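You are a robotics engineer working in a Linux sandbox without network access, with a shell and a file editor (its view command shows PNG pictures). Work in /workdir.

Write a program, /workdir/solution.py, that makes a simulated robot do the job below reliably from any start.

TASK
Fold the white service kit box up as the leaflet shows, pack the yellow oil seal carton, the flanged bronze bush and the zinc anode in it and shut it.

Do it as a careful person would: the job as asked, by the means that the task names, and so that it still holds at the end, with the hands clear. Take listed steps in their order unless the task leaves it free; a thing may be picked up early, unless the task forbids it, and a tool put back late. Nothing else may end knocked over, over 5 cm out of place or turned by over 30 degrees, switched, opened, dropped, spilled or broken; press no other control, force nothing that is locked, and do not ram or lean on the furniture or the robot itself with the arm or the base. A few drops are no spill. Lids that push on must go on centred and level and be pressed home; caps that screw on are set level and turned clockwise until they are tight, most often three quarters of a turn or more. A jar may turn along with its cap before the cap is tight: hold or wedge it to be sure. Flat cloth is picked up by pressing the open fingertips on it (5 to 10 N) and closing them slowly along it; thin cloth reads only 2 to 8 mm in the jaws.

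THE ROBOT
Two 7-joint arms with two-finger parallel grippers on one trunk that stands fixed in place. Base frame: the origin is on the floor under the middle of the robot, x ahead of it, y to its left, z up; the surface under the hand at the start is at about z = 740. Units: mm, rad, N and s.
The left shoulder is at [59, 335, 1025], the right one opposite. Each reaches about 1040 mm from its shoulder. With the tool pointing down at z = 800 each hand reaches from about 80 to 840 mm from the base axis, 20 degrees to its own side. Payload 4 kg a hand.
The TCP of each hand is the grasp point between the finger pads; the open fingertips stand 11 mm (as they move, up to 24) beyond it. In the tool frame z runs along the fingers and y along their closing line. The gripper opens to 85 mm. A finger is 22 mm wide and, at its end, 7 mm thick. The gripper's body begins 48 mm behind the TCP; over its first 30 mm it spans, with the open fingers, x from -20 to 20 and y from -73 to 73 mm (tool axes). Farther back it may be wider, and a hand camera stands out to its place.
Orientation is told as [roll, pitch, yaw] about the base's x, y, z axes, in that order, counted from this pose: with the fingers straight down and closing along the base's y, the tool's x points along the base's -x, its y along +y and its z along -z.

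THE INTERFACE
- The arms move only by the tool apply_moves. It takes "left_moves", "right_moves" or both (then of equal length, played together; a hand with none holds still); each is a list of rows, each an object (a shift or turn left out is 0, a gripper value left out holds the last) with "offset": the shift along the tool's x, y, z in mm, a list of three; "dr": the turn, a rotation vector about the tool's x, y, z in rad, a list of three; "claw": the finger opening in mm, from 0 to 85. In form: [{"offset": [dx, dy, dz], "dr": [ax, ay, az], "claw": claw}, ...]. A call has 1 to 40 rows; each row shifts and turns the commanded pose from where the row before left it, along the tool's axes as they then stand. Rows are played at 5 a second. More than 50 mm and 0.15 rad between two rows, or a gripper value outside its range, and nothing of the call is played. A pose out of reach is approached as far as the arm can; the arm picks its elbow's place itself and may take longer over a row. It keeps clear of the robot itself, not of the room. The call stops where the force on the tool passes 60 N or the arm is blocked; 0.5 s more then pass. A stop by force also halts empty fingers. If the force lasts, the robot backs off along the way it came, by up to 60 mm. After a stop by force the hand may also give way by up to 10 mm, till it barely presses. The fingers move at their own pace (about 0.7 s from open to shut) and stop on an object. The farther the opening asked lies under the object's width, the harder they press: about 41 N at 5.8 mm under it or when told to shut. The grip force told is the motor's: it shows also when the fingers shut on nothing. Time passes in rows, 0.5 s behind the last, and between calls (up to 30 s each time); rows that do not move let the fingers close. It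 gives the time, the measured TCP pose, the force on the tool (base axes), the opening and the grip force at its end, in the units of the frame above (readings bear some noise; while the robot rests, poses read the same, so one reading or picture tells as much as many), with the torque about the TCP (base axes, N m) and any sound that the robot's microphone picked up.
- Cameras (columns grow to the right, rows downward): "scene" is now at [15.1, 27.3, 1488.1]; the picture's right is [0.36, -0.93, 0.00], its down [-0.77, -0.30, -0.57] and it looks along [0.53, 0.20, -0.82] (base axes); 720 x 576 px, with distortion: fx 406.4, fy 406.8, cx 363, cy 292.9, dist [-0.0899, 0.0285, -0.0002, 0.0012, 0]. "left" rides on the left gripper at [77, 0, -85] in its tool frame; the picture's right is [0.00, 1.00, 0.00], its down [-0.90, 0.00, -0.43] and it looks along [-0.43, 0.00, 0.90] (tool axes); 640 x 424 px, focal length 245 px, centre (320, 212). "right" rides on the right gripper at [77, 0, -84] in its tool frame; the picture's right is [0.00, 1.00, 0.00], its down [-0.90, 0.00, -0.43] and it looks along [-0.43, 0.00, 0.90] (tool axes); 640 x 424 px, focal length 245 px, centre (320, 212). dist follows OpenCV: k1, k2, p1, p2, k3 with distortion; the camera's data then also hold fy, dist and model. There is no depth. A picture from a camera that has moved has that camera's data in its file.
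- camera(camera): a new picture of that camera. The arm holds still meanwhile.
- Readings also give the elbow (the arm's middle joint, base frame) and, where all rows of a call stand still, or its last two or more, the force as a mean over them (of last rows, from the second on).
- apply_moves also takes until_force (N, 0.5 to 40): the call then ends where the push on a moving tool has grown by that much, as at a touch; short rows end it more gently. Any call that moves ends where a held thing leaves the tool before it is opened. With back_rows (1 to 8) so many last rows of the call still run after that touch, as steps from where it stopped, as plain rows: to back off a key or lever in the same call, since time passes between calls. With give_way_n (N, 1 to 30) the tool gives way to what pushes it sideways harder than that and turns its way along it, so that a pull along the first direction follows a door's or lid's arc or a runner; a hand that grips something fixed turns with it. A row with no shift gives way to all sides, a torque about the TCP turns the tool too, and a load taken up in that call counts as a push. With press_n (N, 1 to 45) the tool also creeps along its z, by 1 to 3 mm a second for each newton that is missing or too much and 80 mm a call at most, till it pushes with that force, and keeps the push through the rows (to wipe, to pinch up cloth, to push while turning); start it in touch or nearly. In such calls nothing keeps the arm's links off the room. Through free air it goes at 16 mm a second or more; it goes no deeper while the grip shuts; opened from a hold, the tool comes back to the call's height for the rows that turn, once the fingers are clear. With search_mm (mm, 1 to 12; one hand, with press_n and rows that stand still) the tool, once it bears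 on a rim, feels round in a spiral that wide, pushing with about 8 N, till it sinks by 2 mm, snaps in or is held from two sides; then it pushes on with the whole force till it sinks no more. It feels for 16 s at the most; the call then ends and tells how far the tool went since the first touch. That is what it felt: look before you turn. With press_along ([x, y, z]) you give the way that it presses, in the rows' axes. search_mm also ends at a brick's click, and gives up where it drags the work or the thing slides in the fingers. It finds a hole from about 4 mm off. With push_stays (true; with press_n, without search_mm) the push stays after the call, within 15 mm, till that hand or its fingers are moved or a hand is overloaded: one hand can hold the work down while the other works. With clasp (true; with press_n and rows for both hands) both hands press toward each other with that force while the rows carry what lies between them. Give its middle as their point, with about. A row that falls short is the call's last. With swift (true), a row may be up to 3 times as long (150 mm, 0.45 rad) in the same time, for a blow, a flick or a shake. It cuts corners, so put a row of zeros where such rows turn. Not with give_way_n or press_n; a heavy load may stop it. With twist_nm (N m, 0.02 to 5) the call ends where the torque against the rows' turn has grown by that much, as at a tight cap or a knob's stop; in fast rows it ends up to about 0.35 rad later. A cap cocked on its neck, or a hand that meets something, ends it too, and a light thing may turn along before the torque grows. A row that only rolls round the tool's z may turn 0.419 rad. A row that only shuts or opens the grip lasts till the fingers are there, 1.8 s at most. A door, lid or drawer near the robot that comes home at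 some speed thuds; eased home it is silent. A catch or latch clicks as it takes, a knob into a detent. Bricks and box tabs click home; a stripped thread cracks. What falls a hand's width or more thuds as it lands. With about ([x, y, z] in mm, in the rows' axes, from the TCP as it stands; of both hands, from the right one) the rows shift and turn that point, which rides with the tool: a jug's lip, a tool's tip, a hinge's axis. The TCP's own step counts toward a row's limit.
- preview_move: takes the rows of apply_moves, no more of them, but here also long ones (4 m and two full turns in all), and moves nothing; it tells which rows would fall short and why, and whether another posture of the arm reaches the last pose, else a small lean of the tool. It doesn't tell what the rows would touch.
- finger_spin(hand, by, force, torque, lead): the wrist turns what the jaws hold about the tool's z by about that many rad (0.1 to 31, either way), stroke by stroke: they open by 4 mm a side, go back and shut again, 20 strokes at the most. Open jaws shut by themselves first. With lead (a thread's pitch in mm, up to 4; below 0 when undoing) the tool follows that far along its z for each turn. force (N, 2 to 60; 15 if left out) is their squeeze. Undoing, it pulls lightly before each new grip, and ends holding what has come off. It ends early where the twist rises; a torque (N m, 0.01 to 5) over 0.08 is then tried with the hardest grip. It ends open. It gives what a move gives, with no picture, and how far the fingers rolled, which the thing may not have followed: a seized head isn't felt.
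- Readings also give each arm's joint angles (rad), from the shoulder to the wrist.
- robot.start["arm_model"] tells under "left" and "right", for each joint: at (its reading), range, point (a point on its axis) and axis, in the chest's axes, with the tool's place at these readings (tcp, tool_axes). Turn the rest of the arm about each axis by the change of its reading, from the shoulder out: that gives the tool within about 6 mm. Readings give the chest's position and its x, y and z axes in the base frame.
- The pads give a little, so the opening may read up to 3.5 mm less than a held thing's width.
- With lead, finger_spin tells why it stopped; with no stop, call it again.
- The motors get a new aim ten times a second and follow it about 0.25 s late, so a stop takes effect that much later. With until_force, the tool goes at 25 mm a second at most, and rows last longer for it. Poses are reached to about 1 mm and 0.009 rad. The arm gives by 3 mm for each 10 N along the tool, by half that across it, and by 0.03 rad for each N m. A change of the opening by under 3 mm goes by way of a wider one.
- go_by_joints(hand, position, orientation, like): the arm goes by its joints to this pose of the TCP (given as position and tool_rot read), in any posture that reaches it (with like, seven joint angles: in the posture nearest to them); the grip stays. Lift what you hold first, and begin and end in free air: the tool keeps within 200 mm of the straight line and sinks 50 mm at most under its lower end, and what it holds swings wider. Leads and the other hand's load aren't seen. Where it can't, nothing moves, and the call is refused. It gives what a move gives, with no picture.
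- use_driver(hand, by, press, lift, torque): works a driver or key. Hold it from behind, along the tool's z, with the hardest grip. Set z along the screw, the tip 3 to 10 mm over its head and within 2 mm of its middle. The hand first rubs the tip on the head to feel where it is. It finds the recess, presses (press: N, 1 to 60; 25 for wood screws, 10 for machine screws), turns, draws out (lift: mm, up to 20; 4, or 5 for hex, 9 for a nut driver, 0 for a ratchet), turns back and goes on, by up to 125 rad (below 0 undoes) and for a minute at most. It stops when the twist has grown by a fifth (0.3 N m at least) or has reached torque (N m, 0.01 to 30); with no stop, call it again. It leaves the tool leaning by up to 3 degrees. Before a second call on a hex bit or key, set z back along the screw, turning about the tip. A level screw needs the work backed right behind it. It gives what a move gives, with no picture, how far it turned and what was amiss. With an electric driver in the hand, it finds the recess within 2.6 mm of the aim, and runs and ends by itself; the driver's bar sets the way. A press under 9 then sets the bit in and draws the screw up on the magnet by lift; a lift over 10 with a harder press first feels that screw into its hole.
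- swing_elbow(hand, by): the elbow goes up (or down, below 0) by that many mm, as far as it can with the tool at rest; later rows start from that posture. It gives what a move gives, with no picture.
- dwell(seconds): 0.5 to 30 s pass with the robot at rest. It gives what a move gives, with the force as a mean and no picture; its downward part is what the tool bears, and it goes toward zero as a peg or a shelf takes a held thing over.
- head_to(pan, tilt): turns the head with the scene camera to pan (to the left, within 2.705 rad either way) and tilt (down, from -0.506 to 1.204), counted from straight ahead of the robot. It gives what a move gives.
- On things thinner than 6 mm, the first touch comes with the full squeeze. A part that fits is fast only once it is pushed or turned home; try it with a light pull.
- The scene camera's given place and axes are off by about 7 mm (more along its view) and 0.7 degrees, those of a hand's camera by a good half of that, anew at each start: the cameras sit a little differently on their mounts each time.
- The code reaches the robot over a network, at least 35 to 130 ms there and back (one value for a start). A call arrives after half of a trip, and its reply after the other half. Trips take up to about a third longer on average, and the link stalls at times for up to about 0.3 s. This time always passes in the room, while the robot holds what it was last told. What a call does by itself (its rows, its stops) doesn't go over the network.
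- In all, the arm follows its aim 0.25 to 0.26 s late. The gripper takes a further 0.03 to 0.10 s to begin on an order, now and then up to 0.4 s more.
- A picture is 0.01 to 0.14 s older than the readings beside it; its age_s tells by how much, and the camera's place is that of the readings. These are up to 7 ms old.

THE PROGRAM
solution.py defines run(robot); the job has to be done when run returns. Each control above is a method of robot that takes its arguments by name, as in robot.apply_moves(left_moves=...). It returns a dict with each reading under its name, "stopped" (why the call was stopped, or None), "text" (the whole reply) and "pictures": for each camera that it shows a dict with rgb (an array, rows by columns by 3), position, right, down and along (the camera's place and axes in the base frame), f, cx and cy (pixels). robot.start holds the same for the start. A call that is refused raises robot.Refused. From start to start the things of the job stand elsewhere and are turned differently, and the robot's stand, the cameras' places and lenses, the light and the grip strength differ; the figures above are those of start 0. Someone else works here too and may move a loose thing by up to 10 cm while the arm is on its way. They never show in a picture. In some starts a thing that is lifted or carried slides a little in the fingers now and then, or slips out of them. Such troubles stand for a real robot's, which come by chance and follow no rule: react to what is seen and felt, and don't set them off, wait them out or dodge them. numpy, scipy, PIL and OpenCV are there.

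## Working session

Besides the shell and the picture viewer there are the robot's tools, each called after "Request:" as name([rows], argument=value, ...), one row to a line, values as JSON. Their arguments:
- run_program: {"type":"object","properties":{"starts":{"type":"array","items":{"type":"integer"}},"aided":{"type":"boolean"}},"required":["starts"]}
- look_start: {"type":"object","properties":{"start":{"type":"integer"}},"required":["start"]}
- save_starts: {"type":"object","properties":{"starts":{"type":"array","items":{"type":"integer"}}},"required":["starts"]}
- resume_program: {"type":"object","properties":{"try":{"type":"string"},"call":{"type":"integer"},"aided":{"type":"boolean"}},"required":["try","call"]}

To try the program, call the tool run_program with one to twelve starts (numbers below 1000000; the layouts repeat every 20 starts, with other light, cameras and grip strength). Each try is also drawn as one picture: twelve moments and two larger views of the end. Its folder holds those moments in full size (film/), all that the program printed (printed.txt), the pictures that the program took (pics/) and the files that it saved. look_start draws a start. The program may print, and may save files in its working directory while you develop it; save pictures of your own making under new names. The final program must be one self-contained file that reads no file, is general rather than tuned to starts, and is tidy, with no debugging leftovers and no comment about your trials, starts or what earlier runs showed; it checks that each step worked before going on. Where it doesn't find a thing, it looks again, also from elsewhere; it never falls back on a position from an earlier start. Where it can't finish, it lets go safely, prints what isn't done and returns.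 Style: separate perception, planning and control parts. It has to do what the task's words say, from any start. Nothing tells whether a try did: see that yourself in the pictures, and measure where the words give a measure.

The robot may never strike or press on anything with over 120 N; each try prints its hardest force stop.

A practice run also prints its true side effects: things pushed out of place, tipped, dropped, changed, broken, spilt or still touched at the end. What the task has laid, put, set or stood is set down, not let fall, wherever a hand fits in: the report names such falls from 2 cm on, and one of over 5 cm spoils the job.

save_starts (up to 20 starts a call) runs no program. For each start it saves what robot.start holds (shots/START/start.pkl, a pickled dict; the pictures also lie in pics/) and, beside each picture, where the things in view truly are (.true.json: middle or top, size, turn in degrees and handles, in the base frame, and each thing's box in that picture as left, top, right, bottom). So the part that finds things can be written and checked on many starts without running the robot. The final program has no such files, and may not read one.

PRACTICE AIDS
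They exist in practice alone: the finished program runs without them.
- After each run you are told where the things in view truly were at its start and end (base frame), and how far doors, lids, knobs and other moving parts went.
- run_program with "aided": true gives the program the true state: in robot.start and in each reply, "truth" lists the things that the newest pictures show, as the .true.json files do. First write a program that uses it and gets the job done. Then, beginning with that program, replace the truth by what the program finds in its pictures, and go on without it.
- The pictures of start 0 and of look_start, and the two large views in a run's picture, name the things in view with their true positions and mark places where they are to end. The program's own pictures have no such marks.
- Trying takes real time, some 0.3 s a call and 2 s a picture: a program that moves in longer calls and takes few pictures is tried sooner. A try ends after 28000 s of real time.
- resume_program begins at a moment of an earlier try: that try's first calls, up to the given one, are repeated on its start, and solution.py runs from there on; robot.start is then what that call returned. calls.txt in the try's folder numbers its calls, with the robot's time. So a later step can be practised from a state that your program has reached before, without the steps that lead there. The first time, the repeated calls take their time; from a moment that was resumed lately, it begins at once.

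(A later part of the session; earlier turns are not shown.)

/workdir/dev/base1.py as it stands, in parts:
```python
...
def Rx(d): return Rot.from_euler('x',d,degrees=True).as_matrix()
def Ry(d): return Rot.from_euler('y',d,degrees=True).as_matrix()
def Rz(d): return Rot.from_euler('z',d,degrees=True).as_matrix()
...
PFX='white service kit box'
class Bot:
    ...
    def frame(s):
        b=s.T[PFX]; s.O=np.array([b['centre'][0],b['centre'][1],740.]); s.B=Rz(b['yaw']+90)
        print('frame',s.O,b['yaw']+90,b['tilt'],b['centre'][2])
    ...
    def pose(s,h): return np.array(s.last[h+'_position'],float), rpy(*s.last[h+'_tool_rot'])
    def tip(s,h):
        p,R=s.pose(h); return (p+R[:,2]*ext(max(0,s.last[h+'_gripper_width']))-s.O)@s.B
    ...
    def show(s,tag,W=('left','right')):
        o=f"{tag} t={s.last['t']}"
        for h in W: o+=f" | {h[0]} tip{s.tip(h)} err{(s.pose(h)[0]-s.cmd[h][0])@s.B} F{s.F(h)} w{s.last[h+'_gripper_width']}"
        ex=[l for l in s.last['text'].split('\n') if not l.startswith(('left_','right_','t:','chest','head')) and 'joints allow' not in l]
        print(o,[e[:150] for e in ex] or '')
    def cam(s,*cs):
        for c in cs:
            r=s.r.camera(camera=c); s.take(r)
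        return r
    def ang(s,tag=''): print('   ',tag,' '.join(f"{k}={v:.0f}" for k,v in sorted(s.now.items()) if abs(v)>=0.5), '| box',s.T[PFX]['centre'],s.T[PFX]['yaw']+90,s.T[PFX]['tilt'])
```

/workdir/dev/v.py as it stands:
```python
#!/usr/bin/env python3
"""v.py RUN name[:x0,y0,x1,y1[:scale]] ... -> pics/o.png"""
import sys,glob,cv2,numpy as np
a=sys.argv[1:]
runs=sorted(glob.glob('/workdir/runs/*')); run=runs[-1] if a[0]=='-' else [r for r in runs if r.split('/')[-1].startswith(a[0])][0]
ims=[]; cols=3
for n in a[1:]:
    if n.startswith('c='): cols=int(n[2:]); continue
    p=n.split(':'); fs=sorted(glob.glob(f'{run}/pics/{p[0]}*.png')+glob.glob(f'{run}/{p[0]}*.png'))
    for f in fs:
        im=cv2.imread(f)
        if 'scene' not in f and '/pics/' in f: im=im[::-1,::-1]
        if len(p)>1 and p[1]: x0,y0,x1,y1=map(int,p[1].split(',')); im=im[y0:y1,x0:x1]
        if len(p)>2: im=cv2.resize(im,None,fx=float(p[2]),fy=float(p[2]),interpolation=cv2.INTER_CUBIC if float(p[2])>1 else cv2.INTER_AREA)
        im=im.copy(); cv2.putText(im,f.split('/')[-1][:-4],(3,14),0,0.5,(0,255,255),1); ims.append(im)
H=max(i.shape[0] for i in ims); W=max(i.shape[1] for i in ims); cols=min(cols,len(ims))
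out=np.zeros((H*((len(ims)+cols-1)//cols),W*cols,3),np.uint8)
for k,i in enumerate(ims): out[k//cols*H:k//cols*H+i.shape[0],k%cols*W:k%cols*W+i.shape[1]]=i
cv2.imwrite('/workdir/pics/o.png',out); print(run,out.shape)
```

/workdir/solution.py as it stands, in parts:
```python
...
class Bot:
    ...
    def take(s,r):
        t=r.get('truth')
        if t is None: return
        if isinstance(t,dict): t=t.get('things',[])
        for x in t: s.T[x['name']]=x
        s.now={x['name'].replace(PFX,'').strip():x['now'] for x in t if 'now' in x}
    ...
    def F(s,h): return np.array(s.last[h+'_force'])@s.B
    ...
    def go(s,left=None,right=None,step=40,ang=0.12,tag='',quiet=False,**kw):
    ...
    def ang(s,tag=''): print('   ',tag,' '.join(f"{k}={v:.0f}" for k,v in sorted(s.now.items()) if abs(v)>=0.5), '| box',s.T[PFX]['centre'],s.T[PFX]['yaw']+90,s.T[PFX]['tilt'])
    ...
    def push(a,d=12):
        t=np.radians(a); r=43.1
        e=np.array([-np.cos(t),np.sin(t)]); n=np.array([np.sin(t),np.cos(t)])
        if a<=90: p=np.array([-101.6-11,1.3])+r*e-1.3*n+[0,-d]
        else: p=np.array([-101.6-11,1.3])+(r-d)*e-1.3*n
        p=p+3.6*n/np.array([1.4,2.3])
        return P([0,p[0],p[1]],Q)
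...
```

Request:
run_program(starts=[8], aided=true)

```text
start 8: the program ran to its end; ended at 182 s after 30 calls; force stops 0; side effects: kit box is still touched; picture: runs/011_start8/film.png
truly, at the start (base frame, mm): white service kit box middle [449.0, 151.0, 741.0], turned -91.0 degrees; yellow oil seal carton middle [484.0, -127.0, 753.0], turned -95.0 degrees; white service kit box inside top [450.0, 151.0, 743.0], turned -91.0 degrees; flanged bronze bush middle [402.0, -119.0, 755.0], turned -95.0 degrees; zinc anode middle [323.0, -112.0, 753.0], turned -95.0 degrees; orange towel middle [630.0, -391.0, 761.0]; white service kit box back wall middle [534.0, 149.0, 741.0], turned to -0.0 degrees (shut 90.0, open 0.0); white service kit box lid middle [615.0, 147.0, 741.0], turned to -0.0 degrees (shut 90.0, open 0.0); white service kit box left back ear middle [537.0, 271.0, 741.0], turned to 0.0 degrees (shut 90.0, open 0.0); white service kit box left side middle [452.0, 274.0, 741.0], turned to 0.0 degrees (shut 90.0, open 0.0); white service kit box left lid wing middle [620.0, 259.0, 741.0], turned to 0.0 degrees (shut 90.0, open 0.0); white service kit box right back ear middle [531.0, 26.0, 741.0], turned to 0.0 degrees (shut 90.0, open 0.0); white service kit box front wall middle [363.0, 153.0, 741.0], turned to -0.0 degrees (shut 90.0, open 0.0); white service kit box right side middle [446.0, 28.0, 741.0], turned to 0.0 degrees (shut 90.0, open 0.0); white service kit box right lid wing middle [615.0, 34.0, 741.0], turned to 0.0 degrees (shut 90.0, open 0.0); white service kit box lid flap middle [691.0, 145.0, 741.0], turned to 0.0 degrees (shut 90.0, open 0.0)
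truly, at the end (base frame, mm): white service kit box middle [451.0, 151.0, 741.0], turned -92.0 degrees; yellow oil seal carton middle [484.0, -127.0, 753.0], turned -95.0 degrees; white service kit box inside top [452.0, 151.0, 743.0], turned -92.0 degrees; flanged bronze bush middle [402.0, -119.0, 755.0], turned -95.0 degrees; zinc anode middle [323.0, -112.0, 753.0], turned -95.0 degrees; white service kit box right side middle [448.0, 46.0, 763.0], turned to 81.5 degrees (shut 90.0, open 0.0); white service kit box left side middle [454.0, 274.0, 742.0], turned to 0.2 degrees (shut 90.0, open 0.0); white service kit box right back ear middle [533.0, 43.0, 763.0], turned to -0.8 degrees (shut 90.0, open 0.0); white service kit box right front ear middle [360.0, 48.0, 763.0], turned to -0.8 degrees (shut 90.0, open 0.0); white service kit box left back ear middle [539.0, 271.0, 742.0], turned to 0.1 degrees (shut 90.0, open 0.0); white service kit box left front ear middle [366.0, 276.0, 742.0], turned to 0.0 degrees (shut 90.0, open 0.0); white service kit box back wall middle [536.0, 148.0, 741.0], turned to 0.1 degrees (shut 90.0, open 0.0); white service kit box front wall middle [365.0, 153.0, 742.0], turned to 0.0 degrees (shut 90.0, open 0.0); white service kit box wall top middle [340.0, 154.0, 742.0], turned to -0.0 degrees (shut 90.0, open 0.0); blue picking tray middle [402.0, -119.0, 745.0], turned -95.0 degrees; white service kit box inner wall middle [316.0, 154.0, 742.0], turned to -0.0 degrees (shut 90.0, open 0.0)
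truly, parts that move: white service kit box back wall turns from 90 (shut) to 0 (open) degrees: -0 at the start, -0 to 0.1 on the way, 0.1 at the end; white service kit box lid turns from 90 (shut) to 0 (open) degrees: -0 at the start, -0 to -0 on the way, -0 at the end; white service kit box left back ear turns from 90 (shut) to 0 (open) degrees: 0 at the start, 0 to 0.1 on the way, 0.1 at the end; white service kit box left side turns from 90 (shut) to 0 (open) degrees: 0 at the start, 0 to 0.2 on the way, 0.2 at the end; white service kit box left lid wing turns from 90 (shut) to 0 (open) degrees: 0 at the start, 0 to 0 on the way, 0 at the end; white service kit box right back ear turns from 90 (shut) to 0 (open) degrees: 0 at the start, -11.8 to 0.1 on the way, -0.8 at the end; white service kit box front wall turns from 90 (shut) to 0 (open) degrees: -0 at the start, -0 to -0 on the way, 0 at the end; white service kit box right side turns from 90 (shut) to 0 (open) degrees: 0 at the start, 0 to 140.6 on the way, 81.5 at the end
frame [449. 151. 740.] -1.0 0 741.0
hold t=8.7 | l tip[ 0.6 59.7  2.3] err[ 0.5 -0.2 12.3] F[-5.9  1.4 29.1] w0.0 | r tip[  -0.6 -160.2   -0.4] err[-0.5 -0.2  0.6] F[-1.6  0.4  0.7] w0.0 
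 t=10.5 | r tip[  -0.5 -155.5   -0.1] err[-0.4 -6.7  0.7] F[ -0.6 -10.4   5.9] w0.0 
 t=15.9 | r tip[   0.4 -128.2   40.6] err[ 0.4 -3.8  3. ] F[-2.2 -6.8  9.3] w0.0 
     right side=68 | box [449.0, 151.0, 741.0] -1.0 0
 t=18.7 | r tip[  -0.5 -160.8   14.2] err[-0.5 -0.8 -0.8] F[1.2 0.  0.7] w0.0 
     right side=31 | box [449.0, 151.0, 741.0] -1.0 0
    to 90 0 [-0.1 -3.2  1.5] right side=91 | box [449.0, 151.0, 741.0] -1.0 0
    released right side=45 | box [449.0, 151.0, 741.0] -1.0 0
    to 90 0 [-0.6 -4.4  0.3] right side=92 | box [449.0, 151.0, 741.0] -1.0 0
    released right side=48 | box [449.0, 151.0, 741.0] -1.0 0
    to 90 20 [ 1.3 -3.9  2.3] right side=93 | box [449.0, 151.0, 741.0] -1.0 0
[ 0.6 -2.5  1.8]
    released right side=54 | box [450.0, 151.0, 741.0] -1.0 0
    to 105 0 [ 0.  -2.   2.3] right side=108 | box [450.0, 151.0, 741.0] -1.0 0
    released right side=58 | box [450.0, 151.0, 741.0] -1.0 0
    to 120 0 [ 1.3 -3.5  1.7] right side=121 | box [450.0, 151.0, 741.0] -1.0 0
    released right side=64 | box [450.0, 151.0, 741.0] -1.0 0
    to 132 0 [ 0.6 -3.3  2.3] right side=132 | box [450.0, 151.0, 741.0] -1.0 0
    released right side=70 | box [450.0, 151.0, 741.0] -1.0 0
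    to 132 0 [ 0.7 -2.6  2.6] right side=134 | box [450.0, 151.0, 741.0] -1.0 0
    released right side=73 | box [450.0, 151.0, 741.0] -1.0 0
    to 132 20 [ 0.7 -2.   3. ] right side=134 | box [450.0, 151.0, 741.0] -1.0 0
[ 0.5 -2.2  3.5]
    released right side=80 | box [450.0, 151.0, 741.0] -2.0 0
    to 145 0 [-0.7 -6.3  8. ] right back ear=-11 right front ear=-12 right side=140 | box [450.0, 151.0, 741.0] -2.0 0
    released right back ear=-1 right front ear=-1 right side=82 | box [450.0, 151.0, 741.0] -2.0 0
     right back ear=-1 right front ear=-1 right side=82 | box [450.0, 151.0, 741.0] -2.0 0
     right back ear=-1 right front ear=-1 right side=82 | box [451.0, 151.0, 741.0] -2.0 0
```

```bash
cd /workdir; python3 - <<'E'
s=open('solution.py').read()
s=s[:s.index("    a0=35\n")]
s+='''    a0=30
    for a1,dw in ((110,0),(110,5),(110,10),(110,15),(110,30),(110,60),(110,120)):
        b.go(right=[push(a) for a in range(a0,a1+1,10)]+[push(a1)],step=9,quiet=True); b.ang(f'to {a1} {dw} {b.F("right")}')
        while dw>0: b.last=robot.dwell(seconds=min(dw,30)); b.take(b.last); print(b.F('right'),b.now['right side']); dw-=30
        b.go(right=[push(a) for a in range(a1,a0-1,-10)]+[push(a0)],step=9,quiet=True); b.ang(f'released {b.last["t"]}')
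    for i in range(2): b.last=robot.dwell(seconds=30); b.take(b.last); b.ang()
'''
open('solution.py','w').write(s)
E
```

```text
(no output)
```

Request:
run_program(starts=[8], aided=true)

```text
start 8: the program ran to its end; ended at 362 s after 34 calls; force stops 0; side effects: kit box is still touched; picture: runs/012_start8/film.png
truly, at the start (base frame, mm): white service kit box middle [449.0, 151.0, 741.0], turned -91.0 degrees; yellow oil seal carton middle [484.0, -127.0, 753.0], turned -95.0 degrees; white service kit box inside top [450.0, 151.0, 743.0], turned -91.0 degrees; flanged bronze bush middle [402.0, -119.0, 755.0], turned -95.0 degrees; zinc anode middle [323.0, -112.0, 753.0], turned -95.0 degrees; orange towel middle [630.0, -391.0, 761.0]; white service kit box back wall middle [534.0, 149.0, 741.0], turned to -0.0 degrees (shut 90.0, open 0.0); white service kit box lid middle [615.0, 147.0, 741.0], turned to -0.0 degrees (shut 90.0, open 0.0); white service kit box left back ear middle [537.0, 271.0, 741.0], turned to 0.0 degrees (shut 90.0, open 0.0); white service kit box left side middle [452.0, 274.0, 741.0], turned to 0.0 degrees (shut 90.0, open 0.0); white service kit box left lid wing middle [620.0, 259.0, 741.0], turned to 0.0 degrees (shut 90.0, open 0.0); white service kit box right back ear middle [531.0, 26.0, 741.0], turned to 0.0 degrees (shut 90.0, open 0.0); white service kit box front wall middle [363.0, 153.0, 741.0], turned to -0.0 degrees (shut 90.0, open 0.0); white service kit box right side middle [446.0, 28.0, 741.0], turned to 0.0 degrees (shut 90.0, open 0.0); white service kit box right lid wing middle [615.0, 34.0, 741.0], turned to 0.0 degrees (shut 90.0, open 0.0); white service kit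 box lid flap middle [691.0, 145.0, 741.0], turned to 0.0 degrees (shut 90.0, open 0.0)
truly, at the end (base frame, mm): white service kit box middle [451.0, 151.0, 741.0], turned -92.0 degrees; yellow oil seal carton middle [484.0, -127.0, 753.0], turned -95.0 degrees; white service kit box inside top [453.0, 151.0, 743.0], turned -92.0 degrees; flanged bronze bush middle [402.0, -119.0, 755.0], turned -95.0 degrees; zinc anode middle [323.0, -112.0, 753.0], turned -95.0 degrees; white service kit box right side middle [448.0, 41.0, 761.0], turned to 66.5 degrees (shut 90.0, open 0.0); white service kit box left side middle [455.0, 274.0, 742.0], turned to 0.3 degrees (shut 90.0, open 0.0); white service kit box right back ear middle [533.0, 38.0, 761.0], turned to 0.0 degrees (shut 90.0, open 0.0); white service kit box right front ear middle [360.0, 44.0, 761.0], turned to 0.0 degrees (shut 90.0, open 0.0); white service kit box left back ear middle [540.0, 271.0, 742.0], turned to 0.2 degrees (shut 90.0, open 0.0); white service kit box back wall middle [537.0, 148.0, 741.0], turned to 0.1 degrees (shut 90.0, open 0.0); white service kit box left front ear middle [367.0, 276.0, 742.0], turned to 0.0 degrees (shut 90.0, open 0.0); white service kit box front wall middle [365.0, 153.0, 742.0], turned to 0.0 degrees (shut 90.0, open 0.0); white service kit box wall top middle [341.0, 154.0, 742.0], turned to -0.0 degrees (shut 90.0, open 0.0); blue picking tray middle [402.0, -119.0, 745.0], turned -95.0 degrees; white service kit box inner wall middle [316.0, 155.0, 742.0], turned to -0.0 degrees (shut 90.0, open 0.0)
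truly, parts that move: white service kit box back wall turns from 90 (shut) to 0 (open) degrees: -0 at the start, -0 to 0.1 on the way, 0.1 at the end; white service kit box lid turns from 90 (shut) to 0 (open) degrees: -0 at the start, -0 to -0 on the way, -0 at the end; white service kit box left back ear turns from 90 (shut) to 0 (open) degrees: 0 at the start, 0 to 0.2 on the way, 0.2 at the end; white service kit box left side turns from 90 (shut) to 0 (open) degrees: 0 at the start, 0 to 0.3 on the way, 0.3 at the end; white service kit box left lid wing turns from 90 (shut) to 0 (open) degrees: 0 at the start, 0 to 0 on the way, 0 at the end; white service kit box right back ear turns from 90 (shut) to 0 (open) degrees: 0 at the start, 0 to 0.1 on the way, 0 at the end; white service kit box front wall turns from 90 (shut) to 0 (open) degrees: -0 at the start, -0 to -0 on the way, 0 at the end; white service kit box right side turns from 90 (shut) to 0 (open) degrees: 0 at the start, 0 to 113 on the way, 66.5 at the end
frame [449. 151. 740.] -1.0 0 741.0
hold t=8.7 | l tip[ 0.8 60.   2.4] err[ 0.8  0.  12.5] F[-6.9  2.  27.9] w0.0 | r tip[  -0.3 -160.2   -0.3] err[-0.3 -0.2  0.7] F[-0.3 -0.6  2.5] w0.0 
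 t=10.4 | r tip[  -0.3 -155.7   -0.4] err[-0.3 -6.8  0.4] F[ -0.3 -10.5   6.2] w0.0 
 t=15.8 | r tip[   0.3 -127.    41.2] err[ 0.3 -2.6  3.6] F[-1.5 -6.6  9.2] w0.0 
     right side=70 | box [449.0, 151.0, 741.0] -1.0 0
 t=18.6 | r tip[  -0.1 -160.9   15.1] err[-0.1 -0.8  0.1] F[-0.1  0.3 -0.2] w0.0 
     right side=32 | box [449.0, 151.0, 741.0] -1.0 0
    to 110 0 [ 1.5 -2.8  1.2] right side=111 | box [449.0, 151.0, 741.0] -1.0 0
    released 24.1 right side=56 | box [449.0, 151.0, 741.0] -1.0 0
    to 110 5 [ 0.7 -3.7 -0.6] right side=112 | box [449.0, 151.0, 741.0] -1.0 0
[ 0.8 -2.3  1.4] 112.4
    released 34.9 right side=65 | box [449.0, 151.0, 741.0] -1.0 0
    to 110 10 [ 0.9 -1.8  0.9] right side=112 | box [449.0, 151.0, 741.0] -1.0 0
[-0.1 -1.7  1.7] 111.4
    released 50.7 right side=65 | box [449.0, 151.0, 741.0] -2.0 0
    to 110 15 [ 0.  -2.7  1. ] right side=111 | box [449.0, 151.0, 741.0] -2.0 0
[ 0.6 -2.7  1.2] 111.3
    released 71.5 right side=65 | box [450.0, 151.0, 741.0] -2.0 0
    to 110 30 [ 1.4 -2.9  1.4] right side=111 | box [450.0, 151.0, 741.0] -2.0 0
[ 0.7 -2.6  1.4] 111.3
    released 107.3 right side=65 | box [450.0, 151.0, 741.0] -2.0 0
    to 110 60 [ 0.8 -3.   0.9] right side=112 | box [450.0, 151.0, 741.0] -2.0 0
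[ 0.4 -2.2  1.1] 112.4
[ 1.6 -3.   1.7] 112.4
    released 173.7 right side=66 | box [450.0, 151.0, 741.0] -2.0 0
    to 110 120 [ 0.2 -2.5  1.2] right side=113 | box [450.0, 151.0, 741.0] -2.0 0
[ 0.8 -2.9  1.6] 113.0
[ 0.5 -1.5  0.5] 113.0
[ 1.6 -2.8  0.9] 113.0
[ 1.1 -2.3  0. ] 113.0
    released 301.3 right side=66 | box [451.0, 151.0, 741.0] -2.0 0
     right side=66 | box [451.0, 151.0, 741.0] -2.0 0
     right side=66 | box [451.0, 151.0, 741.0] -2.0 0
```

```bash
python3 -c "import mujoco; print(mujoco.__version__)"
```

```text
3.10.0
```

```bash
cd /workdir; cat > dev/steps1.py <<'E'
U=np.array([1.,0,0]); V=np.array([0,1.,0]); Z=np.array([0,0,1.])
KL,KZ=1.4,2.3
def give(f): return np.array([f[0]/KL,f[1]/KL,f[2]/KZ])
def cs(a): return np.cos(np.radians(a)),np.sin(np.radians(a))
TIP=np.array([[x,y,z] for x in (-11,11) for y,z in ((-6,0),(6,0),(-11.5,6),(11.5,6))],float)
def support(n,Q): return np.max(-(TIP@Q.T)@n)
SG={'left':1,'right':-1}; OTHER={'left':'right','right':'left'}
def hold(b,h,q,Q,depth=10):
    q=np.array(q,float)
    b.go(**{h:[b.P([q[0],q[1],14],Q)]},quiet=True)
    b.go(**{h:[b.P([q[0],q[1],-depth],Q)]},step=8,tag='hold')
def edge_path(b,hinge,o,r,Q,half,top,N=10,T=3.6,da=4):
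    W=[]
    for a in [0,0]+list(np.arange(da,top+0.1,da)):
        c,s=cs(a); e=c*o+s*Z; n=-s*o+c*Z
        f=-N*e+T*min(1,a/12)*n
        W.append(b.P(hinge+r*e-1.3*n+half*o+give(f)-(0.8*Z if a==0 else 0),Q))
    return W
def push_pt(hinge,o,r,Q,a,d=13,T=3.4,wide=11.5):
    c,s=cs(a); e=c*o+s*Z; n=-s*o+c*Z
    if a<=90: p=hinge+r*e-1.3*n+wide*o-d*Z
    else:
        p=hinge+(r-d)*e-1.3*n; p=p+wide*o*min(1,max(0,(150-a)/30+0.0)) if False else p+wide*o
        p=p-n*(support(-n,Q)-wide*s)*1.0 if False else p
        p=p-n*((p-hinge)@n+1.3+support(-n,Q))
    return p+give(T*n)
def fold_side(b,h,top=135):
    s=SG[h]; o=s*V; hinge=np.array([0,s*101.6,1.3]); Q=np.eye(3); P=b.P
    b.go(**{h:[P(o*160+Z*12,Q)]},quiet=True)
    b.go(**{h:[P(o*156+Z*-1,Q)]},step=7,quiet=True)
    b.go(**{h:edge_path(b,hinge,o,43.1,Q,6,60)},step=5,tag='lift'); b.ang()
    b.go(**{h:[P(o*138+Z*46,Q),P(o*160+Z*40,Q),P(o*160+Z*10,Q)]},step=15,quiet=True); b.ang()
    W=[P(push_pt(hinge,o,43.1,Q,a),Q) for a in range(30,top+1,7)]
    b.go(**{h:W+[W[-1]]*12},step=9,tag='over'); b.ang()
    b.go(**{h:[P(push_pt(hinge,o,43.1,Q,a),Q) for a in (120,100,80,65)]+[P(o*135+Z*70,Q)]},step=20,quiet=True); b.ang()
def ear_pt(s,f,phi,al,Q,r=36,sh=24):
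    o=s*V; c,sn=cs(al); e=c*o+sn*Z; n=-sn*o+c*Z
    cp,sp=cs(phi); d=f*U*cp+n*sp; m=-f*U*sp+n*cp
    p=np.array([f*60.6,s*101.6,1.3])+sh*e+r*d-1.3*m
    mh=m-Z*m[2]; k=np.linalg.norm(mh); mh/=k
    return p-mh*support(-m,Q)/k+give(1.4*m)
def fold_ear(b,h,f,top=155):
    s=SG[h]; Q=np.eye(3); P=b.P
    p0=np.array([f*98,s*128,22.])
    b.go(**{h:[P(p0+Z*45,Q),P(p0,Q)]},step=30,quiet=True)
    W=[P(ear_pt(s,f,p,np.interp(p,[0,30,90,150],[82,90,80,72]),Q),Q) for p in np.linspace(0,top,16)]
    b.go(**{h:W+[W[-1]]*12},step=12,tag='ear'); b.ang()
    q=ear_pt(s,f,top-25,76,Q)
    b.go(**{h:[P(q,Q),P(q+Z*45,Q)]},step=20,quiet=True); b.ang()
def sides_ears(b):
    P=b.P
    b.go(left=P([0,50,100],Rx(-10)),right=P([0,-160,100]),quiet=True)
    hold(b,'left',[0,50],Rx(-10)); b.cam('scene')
    fold_side(b,'right')
    b.go(left=[P([0,50,30],Rx(-10)),P([0,160,70])],right=[P([0,-135,70]),P([0,-45,70],Rx(10))],quiet=True)
    hold(b,'right',[0,-45],Rx(10))
    fold_side(b,'left')
    fold_ear(b,'left',-1); b.cam('scene'); fold_ear(b,'left',1)
    b.go(left=[P([0,100,70]),P([0,100,70]),P([0,45,70],Rx(-10))],right=[P([0,-45,70],Rx(10)),P([0,-135,70]),P([0,-135,70])],quiet=True)
    hold(b,'left',[0,45],Rx(-10))
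    fold_ear(b,'right',1); fold_ear(b,'right',-1)
    b.go(left=[P([0,45,70],Rx(-10)),P([60,120,200])],right=[P([-20,-100,70]),P([60,-120,200])],quiet=True)
    b.cam('scene','left','right'); b.ang()
E
cat dev/base1.py dev/steps1.py > solution.py; cat >> solution.py <<'E'
def run(robot):
    b=Bot(robot); b.frame(); sides_ears(b)
E
cat > dev/p.sh <<'E'
#!/bin/bash
cat $(ls -d /workdir/runs/* | tail -1)/printed.txt | sed 's/right /R/g; s/left /L/g; s/back /b/g; s/front /f/g'
E
chmod +x dev/p.sh
```

```text
(no output)
```

Request:
run_program(starts=[8], aided=true)

```text
start 8: the program ran to its end; ended at 93 s after 39 calls; force stops 0; side effects: none; picture: runs/013_start8/film.png
truly, at the start (base frame, mm): white service kit box middle [449.0, 151.0, 741.0], turned -91.0 degrees; yellow oil seal carton middle [484.0, -127.0, 753.0], turned -95.0 degrees; white service kit box inside top [450.0, 151.0, 743.0], turned -91.0 degrees; flanged bronze bush middle [402.0, -119.0, 755.0], turned -95.0 degrees; zinc anode middle [323.0, -112.0, 753.0], turned -95.0 degrees; orange towel middle [630.0, -391.0, 761.0]; white service kit box back wall middle [534.0, 149.0, 741.0], turned to -0.0 degrees (shut 90.0, open 0.0); white service kit box lid middle [615.0, 147.0, 741.0], turned to -0.0 degrees (shut 90.0, open 0.0); white service kit box left back ear middle [537.0, 271.0, 741.0], turned to 0.0 degrees (shut 90.0, open 0.0); white service kit box left side middle [452.0, 274.0, 741.0], turned to 0.0 degrees (shut 90.0, open 0.0); white service kit box left lid wing middle [620.0, 259.0, 741.0], turned to 0.0 degrees (shut 90.0, open 0.0); white service kit box right back ear middle [531.0, 26.0, 741.0], turned to 0.0 degrees (shut 90.0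, open 0.0); white service kit box front wall middle [363.0, 153.0, 741.0], turned to -0.0 degrees (shut 90.0, open 0.0); white service kit box right side middle [446.0, 28.0, 741.0], turned to 0.0 degrees (shut 90.0, open 0.0); white service kit box right lid wing middle [615.0, 34.0, 741.0], turned to 0.0 degrees (shut 90.0, open 0.0); white service kit box lid flap middle [691.0, 145.0, 741.0], turned to 0.0 degrees (shut 90.0, open 0.0)
truly, at the end (base frame, mm): white service kit box middle [450.0, 151.0, 741.0], turned -91.0 degrees; yellow oil seal carton middle [484.0, -127.0, 753.0], turned -95.0 degrees; white service kit box inside top [451.0, 151.0, 743.0], turned -91.0 degrees; flanged bronze bush middle [402.0, -119.0, 755.0], turned -95.0 degrees; zinc anode middle [323.0, -112.0, 753.0], turned -95.0 degrees; white service kit box right back ear middle [511.0, 62.0, 771.0], turned to 83.5 degrees (shut 90.0, open 0.0); white service kit box left back ear middle [515.0, 237.0, 771.0], turned to 83.9 degrees (shut 90.0, open 0.0); white service kit box left side middle [452.0, 261.0, 761.0], turned to 66.5 degrees (shut 90.0, open 0.0); white service kit box right side middle [447.0, 41.0, 761.0], turned to 66.5 degrees (shut 90.0, open 0.0); white service kit box left front ear middle [387.0, 238.0, 772.0], turned to 82.1 degrees (shut 90.0, open 0.0); white service kit box right front ear middle [384.0, 67.0, 772.0], turned to 83.5 degrees (shut 90.0, open 0.0); white service kit box right lid wing middle [616.0, 34.0, 742.0], turned to -0.0 degrees (shut 90.0, open 0.0); white service kit box left lid wing middle [621.0, 260.0, 742.0], turned to 0.1 degrees (shut 90.0, open 0.0); white service kit box back wall middle [535.0, 149.0, 741.0], turned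 to -0.0 degrees (shut 90.0, open 0.0); white service kit box lid middle [616.0, 147.0, 742.0], turned to 0.1 degrees (shut 90.0, open 0.0); blue picking tray middle [402.0, -119.0, 745.0], turned -95.0 degrees
truly, parts that move: white service kit box back wall turns from 90 (shut) to 0 (open) degrees: -0 at the start, -0 to 0.1 on the way, -0 at the end; white service kit box lid turns from 90 (shut) to 0 (open) degrees: -0 at the start, -0 to 0.1 on the way, 0.1 at the end; white service kit box left back ear turns from 90 (shut) to 0 (open) degrees: 0 at the start, -1 to 151.1 on the way, 83.9 at the end; white service kit box left side turns from 90 (shut) to 0 (open) degrees: 0 at the start, 0 to 134.7 on the way, 66.5 at the end; white service kit box left lid wing turns from 90 (shut) to 0 (open) degrees: 0 at the start, 0 to 0.1 on the way, 0.1 at the end; white service kit box right back ear turns from 90 (shut) to 0 (open) degrees: 0 at the start, -0.2 to 150.4 on the way, 83.5 at the end; white service kit box front wall turns from 90 (shut) to 0 (open) degrees: -0 at the start, -0 to 0.2 on the way, 0.2 at the end; white service kit box right side turns from 90 (shut) to 0 (open) degrees: 0 at the start, 0 to 134.1 on the way, 66.5 at the end
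[-0.1 50.9  2.2] err[-0.3  0.9 12.3] F[-6.5  2.2 30.8] w0.0 
lift t=13.3 | r tip[   0.8 -128.6   36.5] err[ 0.7 -3.9  1.5] F[ 0.4 -7.4  5.6] w0.0 
     right side=59 | box [449.0, 151.0, 741.0] -1.0 0
     right side=26 | box [449.0, 151.0, 741.0] -1.0 0
over t=21.7 | r tip[  0.7 -88.1  21.9] err[0.5 0.2 2.2] F[ 0.9 -1.1  3.2] w0.0 
     right side=134 | box [449.0, 151.0, 741.0] -1.0 0
     right side=74 | box [449.0, 151.0, 741.0] -1.0 0
hold t=29.0 | r tip[  1.3 -44.3   2.5] err[ 1.1  0.6 12.5] F[-2.2 -5.3 19.8] w0.0 
lift t=35.4 | l tip[ -0.5 128.4  36.8] err[-0.4  3.7  1.8] F[-1.8  5.2  3.8] w0.0 
     left side=59 right side=74 | box [449.0, 151.0, 741.0] -1.0 0
     left side=26 right side=74 | box [449.0, 151.0, 741.0] -1.0 0
over t=43.6 | l tip[-0.  87.8 21.5] err[-0.  -0.5  1.8] F[0.2 1.  3.8] w0.0 
     left back ear=-1 left front ear=-1 left side=135 right side=74 | box [449.0, 151.0, 741.0] -1.0 0
     left back ear=-1 left front ear=-1 left side=74 right side=74 | box [449.0, 151.0, 741.0] -1.0 0
ear t=53.6 | l tip[-34.   82.2  30.9] err[-0.  -0.   1.9] F[-0.1 -0.5  0.8] w0.0 
     left back ear=-1 left front ear=148 left side=67 right side=74 | box [449.0, 151.0, 741.0] -1.0 0
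     left back ear=-1 left front ear=82 left side=67 right side=74 | box [449.0, 151.0, 741.0] -1.0 0
ear t=63.6 | l tip[33.8 83.3 30.2] err[-0.3  1.1  1.2] F[ 0.4 -0.4 -0.5] w0.0 
     left back ear=151 left front ear=82 left side=67 right side=74 | box [449.0, 151.0, 741.0] -1.0 0
     left back ear=84 left front ear=82 left side=66 right side=74 | box [449.0, 152.0, 741.0] -1.0 0
hold t=69.4 | l tip[-0.2 46.   2.1] err[-0.3  0.9 12.2] F[-5.7  2.3 29.3] w0.0 
ear t=77.4 | r tip[ 33.5 -83.5  30. ] err[-0.5 -1.3  1. ] F[-0.2 -0.2  0.8] w0.0 
     left back ear=84 left front ear=82 left side=66 right back ear=150 right side=66 | box [449.0, 151.0, 741.0] -1.0 0
     left back ear=84 left front ear=82 left side=66 right back ear=84 right side=66 | box [449.0, 151.0, 741.0] -1.0 0
ear t=87.3 | r tip[-33.6 -82.   28.5] err[ 0.4  0.2 -0.5] F[-0.6  0.1  0.5] w0.0 
     left back ear=84 left front ear=82 left side=66 right back ear=84 right front ear=150 right side=67 | box [450.0, 151.0, 741.0] -1.0 0
     left back ear=84 left front ear=82 left side=66 right back ear=84 right front ear=84 right side=66 | box [450.0, 151.0, 741.0] -1.0 0
     left back ear=84 left front ear=82 left side=66 right back ear=84 right front ear=84 right side=66 | box [450.0, 151.0, 741.0] -1.0 0
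```

```bash
cd /workdir; dev/p.sh | head -20; ls runs/013*/pics | grep png; tail -1 runs/013*/calls.txt
```

```text
frame [449. 151. 740.] -1.0 0 741.0
hold t=5.6 | l tip[-0.1 50.9  2.2] err[-0.3  0.9 12.3] F[-6.5  2.2 30.8] w0.0 
lift t=13.3 | r tip[   0.8 -128.6   36.5] err[ 0.7 -3.9  1.5] F[ 0.4 -7.4  5.6] w0.0 
     Rside=59 | box [449.0, 151.0, 741.0] -1.0 0
     Rside=26 | box [449.0, 151.0, 741.0] -1.0 0
over t=21.7 | r tip[  0.7 -88.1  21.9] err[0.5 0.2 2.2] F[ 0.9 -1.1  3.2] w0.0 
     Rside=134 | box [449.0, 151.0, 741.0] -1.0 0
     Rside=74 | box [449.0, 151.0, 741.0] -1.0 0
hold t=29.0 | r tip[  1.3 -44.3   2.5] err[ 1.1  0.6 12.5] F[-2.2 -5.3 19.8] w0.0 
lift t=35.4 | l tip[ -0.5 128.4  36.8] err[-0.4  3.7  1.8] F[-1.8  5.2  3.8] w0.0 
     Lside=59 Rside=74 | box [449.0, 151.0, 741.0] -1.0 0
     Lside=26 Rside=74 | box [449.0, 151.0, 741.0] -1.0 0
over t=43.6 | l tip[-0.  87.8 21.5] err[-0.  -0.5  1.8] F[0.2 1.  3.8] w0.0 
     Lbear=-1 Lfear=-1 Lside=135 Rside=74 | box [449.0, 151.0, 741.0] -1.0 0
     Lbear=-1 Lfear=-1 Lside=74 Rside=74 | box [449.0, 151.0, 741.0] -1.0 0
ear t=53.6 | l tip[-34.   82.2  30.9] err[-0.  -0.   1.9] F[-0.1 -0.5  0.8] w0.0 
     Lbear=-1 Lfear=148 Lside=67 Rside=74 | box [449.0, 151.0, 741.0] -1.0 0
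     Lbear=-1 Lfear=82 Lside=67 Rside=74 | box [449.0, 151.0, 741.0] -1.0 0
ear t=63.6 | l tip[33.8 83.3 30.2] err[-0.3  1.1  1.2] F[ 0.4 -0.4 -0.5] w0.0 
     Lbear=151 Lfear=82 Lside=67 Rside=74 | box [449.0, 151.0, 741.0] -1.0 0
000_left.png
000_right.png
000_scene.png
005_scene.png
030_scene.png
048_scene.png
049_left.png
050_right.png
39 92.6 s camera
```

```bash
cd /workdir; python3 dev/v.py - 048_scene:180,220,400,420:2.1 049_left 050_right
```

```text
/workdir/runs/013_start8 (424, 1920, 3)
```

View /workdir/pics/o.png

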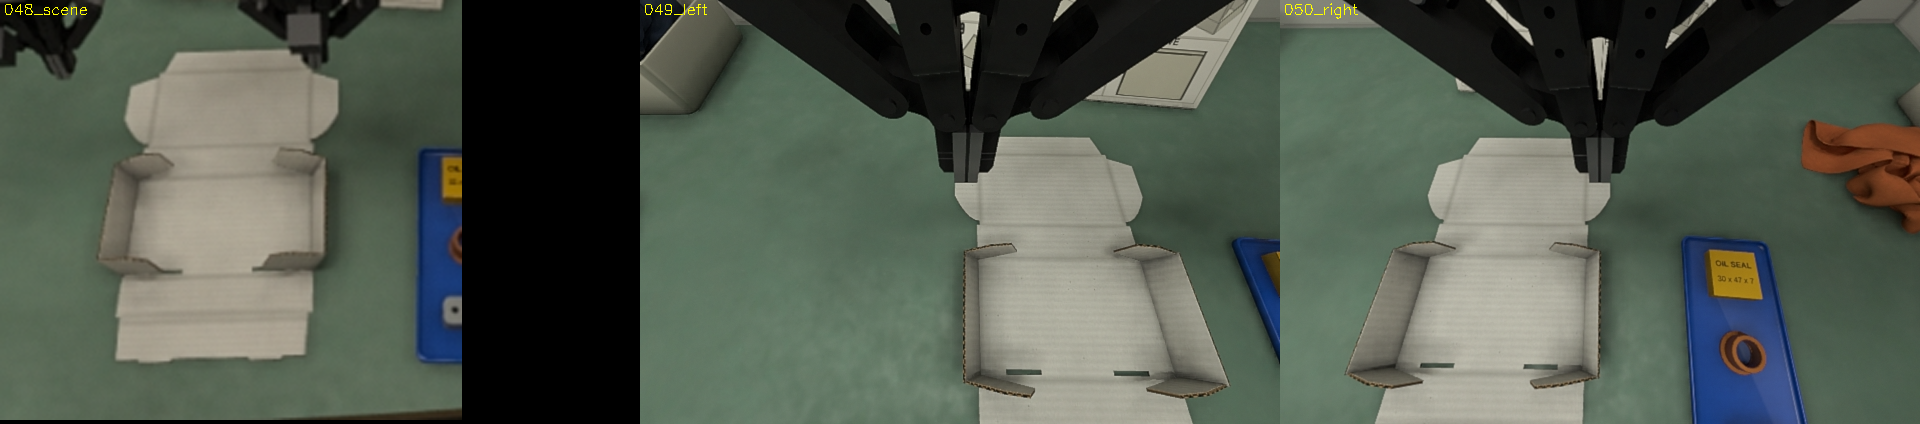

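```bash
cd /workdir; sed -n 1,12p runs/013*/calls.txt; python3 - <<'E'
s=open('/workdir/dev/base1.py').read()
s=s.replace("""    def ang(s,tag=''): print('   ',tag,' '.join(f"{k}={v:.0f}" for k,v in sorted(s.now.items()) if abs(v)>=0.5), '| box',s.T[PFX]['centre'],s.T[PFX]['yaw']+90,s.T[PFX]['tilt'])""",
"""    def ang(s,tag=''):
        sh=lambda k:''.join(w[0] for w in k.split()).upper() if ' ' in k else k
        print('   ',tag,' '.join(f"{sh(k)}={v:.0f}" for k,v in sorted(s.now.items()) if abs(v)>=1.5), '|',s.T[PFX]['centre'],s.T[PFX]['yaw']+90,s.T[PFX]['tilt'])
    def dwell(s,t): s.last=s.r.dwell(seconds=t); s.take(s.last)""")
s=s.replace("""tip{s.tip(h)} err{(s.pose(h)[0]-s.cmd[h][0])@s.B} F{s.F(h)} w{s.last[h+'_gripper_width']}""","""{s.tip(h).round().astype(int)} e{((s.pose(h)[0]-s.cmd[h][0])@s.B).round().astype(int)} F{s.F(h).round().astype(int)} w{s.last[h+'_gripper_width']:.0f}""")
open('/workdir/dev/base1.py','w').write(s)
E
cat dev/base1.py dev/steps1.py > solution.py; cat >> solution.py <<'E'
def run(robot):
    b=Bot(robot); b.frame(); P=b.P
    b.go(left=P([0,50,100],Rx(-10)),right=P([0,-160,100]),quiet=True)
    hold(b,'left',[0,50],Rx(-10)); b.cam('scene')
    h='right'; fold_side(b,h)
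    s=SG[h]; o=s*V; hinge=np.array([0,s*101.6,1.3]); Q=np.eye(3)
    for top,T in ((135,3.4),(140,8),(145,12),(150,16),(155,20)):
        W=[P(push_pt(hinge,o,43.1,Q,a,d=8,T=np.interp(a,[130,top+0.1],[3.4,T])),Q) for a in np.linspace(65,top,8)]
        b.go(**{h:W},step=12,quiet=True); b.dwell(6); b.show('over',[h]); b.ang()
        b.go(**{h:W[::-1]},step=12,quiet=True); b.ang()
    b.go(**{h:P(o*135+Z*70,Q)},quiet=True)
    fold_ear(b,h,-1,175); fold_ear(b,h,1,165)
    W=[P(push_pt(hinge,o,43.1,Q,a,d=12,T=2),Q) for a in np.linspace(55,97,5)]
    b.go(**{h:[P(o*145+Z*70,Q)]+W},step=12,tag='nudge'); b.ang(); b.go(**{h:W[0]},quiet=True); b.ang()
E
```

```text
1 3.2 s apply_moves
2 4.4 s apply_moves
3 5.6 s apply_moves
4 5.7 s camera
5 7.8 s apply_moves
6 8.9 s apply_moves
7 13.3 s apply_moves
8 15.2 s apply_moves
9 21.7 s apply_moves
10 23.8 s apply_moves
11 26.0 s apply_moves
12 27.8 s apply_moves
```

Request:
run_program(starts=[8], aided=true)

```text
start 8: the program ran to its end; ended at 103 s after 34 calls; force stops 0; side effects: kit box is still touched; picture: runs/014_start8/film.png
truly, at the start (base frame, mm): white service kit box middle [449.0, 151.0, 741.0], turned -91.0 degrees; yellow oil seal carton middle [484.0, -127.0, 753.0], turned -95.0 degrees; white service kit box inside top [450.0, 151.0, 743.0], turned -91.0 degrees; flanged bronze bush middle [402.0, -119.0, 755.0], turned -95.0 degrees; zinc anode middle [323.0, -112.0, 753.0], turned -95.0 degrees; orange towel middle [630.0, -391.0, 761.0]; white service kit box back wall middle [534.0, 149.0, 741.0], turned to -0.0 degrees (shut 90.0, open 0.0); white service kit box lid middle [615.0, 147.0, 741.0], turned to -0.0 degrees (shut 90.0, open 0.0); white service kit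 box left back ear middle [537.0, 271.0, 741.0], turned to 0.0 degrees (shut 90.0, open 0.0); white service kit box left side middle [452.0, 274.0, 741.0], turned to 0.0 degrees (shut 90.0, open 0.0); white service kit box left lid wing middle [620.0, 259.0, 741.0], turned to 0.0 degrees (shut 90.0, open 0.0); white service kit box right back ear middle [531.0, 26.0, 741.0], turned to 0.0 degrees (shut 90.0, open 0.0); white service kit box front wall middle [363.0, 153.0, 741.0], turned to -0.0 degrees (shut 90.0, open 0.0); white service kit box right side middle [446.0, 28.0, 741.0], turned to 0.0 degrees (shut 90.0, open 0.0); white service kit box right lid wing middle [615.0, 34.0, 741.0], turned to 0.0 degrees (shut 90.0, open 0.0); white service kit box lid flap middle [691.0, 145.0, 741.0], turned to 0.0 degrees (shut 90.0, open 0.0)
truly, at the end (base frame, mm): white service kit box middle [450.0, 151.0, 741.0], turned -91.0 degrees; yellow oil seal carton middle [484.0, -127.0, 753.0], turned -95.0 degrees; white service kit box inside top [452.0, 150.0, 743.0], turned -91.0 degrees; flanged bronze bush middle [402.0, -119.0, 755.0], turned -95.0 degrees; zinc anode middle [323.0, -112.0, 753.0], turned -95.0 degrees; white service kit box right side middle [448.0, 51.0, 763.0], turned to 94.8 degrees (shut 90.0, open 0.0); white service kit box left side middle [453.0, 274.0, 742.0], turned to 0.1 degrees (shut 90.0, open 0.0); white service kit box right back ear middle [526.0, 33.0, 764.0], turned to -40.4 degrees (shut 90.0, open 0.0); white service kit box right front ear middle [360.0, 47.0, 763.0], turned to -13.1 degrees (shut 90.0, open 0.0); white service kit box front wall middle [364.0, 153.0, 742.0], turned to 0.1 degrees (shut 90.0, open 0.0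); white service kit box back wall middle [536.0, 148.0, 741.0], turned to 0.1 degrees (shut 90.0, open 0.0); white service kit box left back ear middle [538.0, 271.0, 742.0], turned to 0.2 degrees (shut 90.0, open 0.0); white service kit box left front ear middle [365.0, 276.0, 742.0], turned to 0.1 degrees (shut 90.0, open 0.0); white service kit box wall top middle [339.0, 153.0, 742.0], turned to -0.3 degrees (shut 90.0, open 0.0); white service kit box inner wall middle [315.0, 154.0, 742.0], turned to 0.4 degrees (shut 90.0, open 0.0); blue picking tray middle [402.0, -119.0, 745.0], turned -95.0 degrees
truly, parts that move: white service kit box back wall turns from 90 (shut) to 0 (open) degrees: -0 at the start, -0 to 0.1 on the way, 0.1 at the end; white service kit box lid turns from 90 (shut) to 0 (open) degrees: -0 at the start, -0.1 to -0 on the way, -0 at the end; white service kit box left back ear turns from 90 (shut) to 0 (open) degrees: 0 at the start, 0 to 0.2 on the way, 0.2 at the end; white service kit box left side turns from 90 (shut) to 0 (open) degrees: 0 at the start, 0 to 0.1 on the way, 0.1 at the end; white service kit box left lid wing turns from 90 (shut) to 0 (open) degrees: 0 at the start, 0 to 0 on the way, 0 at the end; white service kit box right back ear turns from 90 (shut) to 0 (open) degrees: 0 at the start, -72.7 to 0.1 on the way, -40.4 at the end; white service kit box front wall turns from 90 (shut) to 0 (open) degrees: -0 at the start, -0 to 0.2 on the way, 0.1 at the end; white service kit box right side turns from 90 (shut) to 0 (open) degrees: 0 at the start, 0 to 158.8 on the way, 94.8 at the end
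frame [449. 151. 740.] -1.0 0 741.0
hold t=5.1 | l [ 0 51  2] e[ 0  1 12] F[-6  4 29] w0 
lift t=12.0 | r [   1 -128   37] e[ 1 -4  2] F[ 2 -7  4] w0 
     RS=60 | [449.0, 151.0, 741.0] -1.0 0
     RS=26 | [449.0, 151.0, 741.0] -1.0 0
over t=20.2 | r [  0 -89  22] e[0 0 2] F[ 0 -1  3] w0 
     RS=134 | [449.0, 151.0, 741.0] -1.0 0
     RS=74 | [449.0, 151.0, 741.0] -1.0 0
over t=31.8 | r [  0 -86  25] e[ 0 -1  1] F[ 1 -1  2] w0 
     RS=134 | [449.0, 151.0, 741.0] -1.0 0
     RS=79 | [449.0, 151.0, 741.0] -1.0 0
over t=42.8 | r [  0 -83  23] e[ 0 -2  3] F[-2 -4  5] w0 
     RBE=-10 RFE=-10 RS=139 | [449.0, 151.0, 741.0] -1.0 0
     RS=83 | [449.0, 151.0, 741.0] -1.0 0
over t=53.8 | r [ -1 -81  19] e[-1 -2  3] F[-1 -7  7] w0 
     RBE=-28 RFE=-28 RS=146 | [449.0, 151.0, 741.0] -1.0 0
     RBE=-12 RFE=-12 RS=87 | [449.0, 151.0, 741.0] -1.0 0
over t=64.8 | r [  0 -78  16] e[ 0 -1  4] F[ 1 -2  8] w0 
     RBE=-57 RFE=-57 RS=154 | [450.0, 151.0, 741.0] -1.0 0
     RBE=-28 RFE=-28 RS=91 | [450.0, 151.0, 741.0] -1.0 0
over t=75.8 | r [  0 -77  13] e[ 0 -2  5] F[-3 -7  9] w0 
     RBE=-73 RFE=-73 RS=159 | [450.0, 151.0, 741.0] -1.0 0
     RBE=-40 RFE=-40 RS=95 | [450.0, 151.0, 741.0] -1.0 0
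ear t=87.0 | r [-27 -93  26] e[-1  2  1] F[-2  4  1] w0 
     RBE=-40 RFE=-13 RS=81 | [450.0, 151.0, 741.0] -1.0 0
     RBE=-40 RFE=-13 RS=82 | [450.0, 151.0, 741.0] -1.0 0
ear t=97.0 | r [ 28 -88  28] e[-1  0  1] F[0 0 0] w0 
     RBE=-40 RFE=-13 RS=83 | [450.0, 151.0, 741.0] -1.0 0
     RBE=-40 RFE=-13 RS=83 | [450.0, 151.0, 741.0] -1.0 0
nudge t=102.3 | r [   0 -109   32] e[0 0 0] F[0 0 0] w0 
     RBE=-40 RFE=-13 RS=100 | [450.0, 151.0, 741.0] -1.0 0
     RBE=-40 RFE=-13 RS=95 | [450.0, 151.0, 741.0] -1.0 0
```

```bash
cd /workdir; cat > dev/steps2.py <<'E'
def chain(a,t,i,r):
    """point on the outer face of the inner wall, and its inward normal"""
    p=np.array([-64.1,0,1.3])
    for L,g in ((43.1,a),(7,a+t),(r,a+t+i)):
        c,s=cs(g); p=p+L*(-c*U+s*Z); n=s*U+c*Z
    return p-1.3*n,n
def front(b):
    P=b.P; Q=Rz(-90); H=Ry(28)@Rz(90); hinge=np.array([-64.1,0,1.3]); o=-U
    b.go(left=[P([28,10,90],H)],right=[P([-175,0,90],Q)],quiet=True)
    hold(b,'left',[28,10],H); b.cam('scene')
    b.go(right=[P(o*172+Z*12,Q)],quiet=True)
    b.go(right=[P(o*168+Z*-1,Q)],step=7,quiet=True)
    b.go(right=edge_path(b,hinge,o,92,Q,6,56,T=2.8,da=3),step=6,tag='lift'); b.ang()
    b.go(right=[P(o*135+Z*85,Q),P(o*175+Z*70,Q),P(o*175+Z*20,Q)],step=20,quiet=True); b.ang()
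    W=[P(push_pt(hinge,o,92,Q,a,T=3),Q) for a in range(22,91,8)]
    b.go(right=W,step=12,tag='up'); b.ang()
    W=[]
    for t in range(10,75,8):
        p,n=chain(90,t,10,32); W.append(P(p+n*0-n*support(-n,Q)+give(6*n)-0*U,Q))
    b.go(right=W,step=8,tag='over'); b.ang(); b.cam('scene','left','right'); b.ang()
    def pin(i,F=7):
        p,n=chain(90,90,i,32); w=p[0]+66
        return P(p-U*w/2+give(F*n)*[0,0,1],Q,w)
    b.go(right=[pin(-8)]*4,step=8,tag='open'); b.ang(); b.cam('scene','left'); b.ang()
    for i in (10,30,45,60,70,80,90):
        b.go(right=[pin(i)]*2,step=8,tag=f'i{i}'); b.ang()
    b.go(right=[P([-60.6,0,12],Q,3)]*5,step=8,tag='pinch'); b.ang(); b.cam('scene','left'); b.ang()
    b.go(right=[P([-60.6,0,12],Q,30)]*3+[P([-60.6,0,70],Q,30)],tag='off'); b.ang()
E
cat dev/base1.py dev/steps1.py dev/steps2.py > solution.py; cat >> solution.py <<'E'
def run(robot):
    b=Bot(robot); b.cam('scene'); b.frame(); front(b)
    b.go(left=[b.P([40,60,120],Ry(28)@Rz(90))],right=[b.P([-40,-120,150],Rz(-90))]); b.cam('scene','left','right'); b.ang()
E
```

```text
(no output)
```

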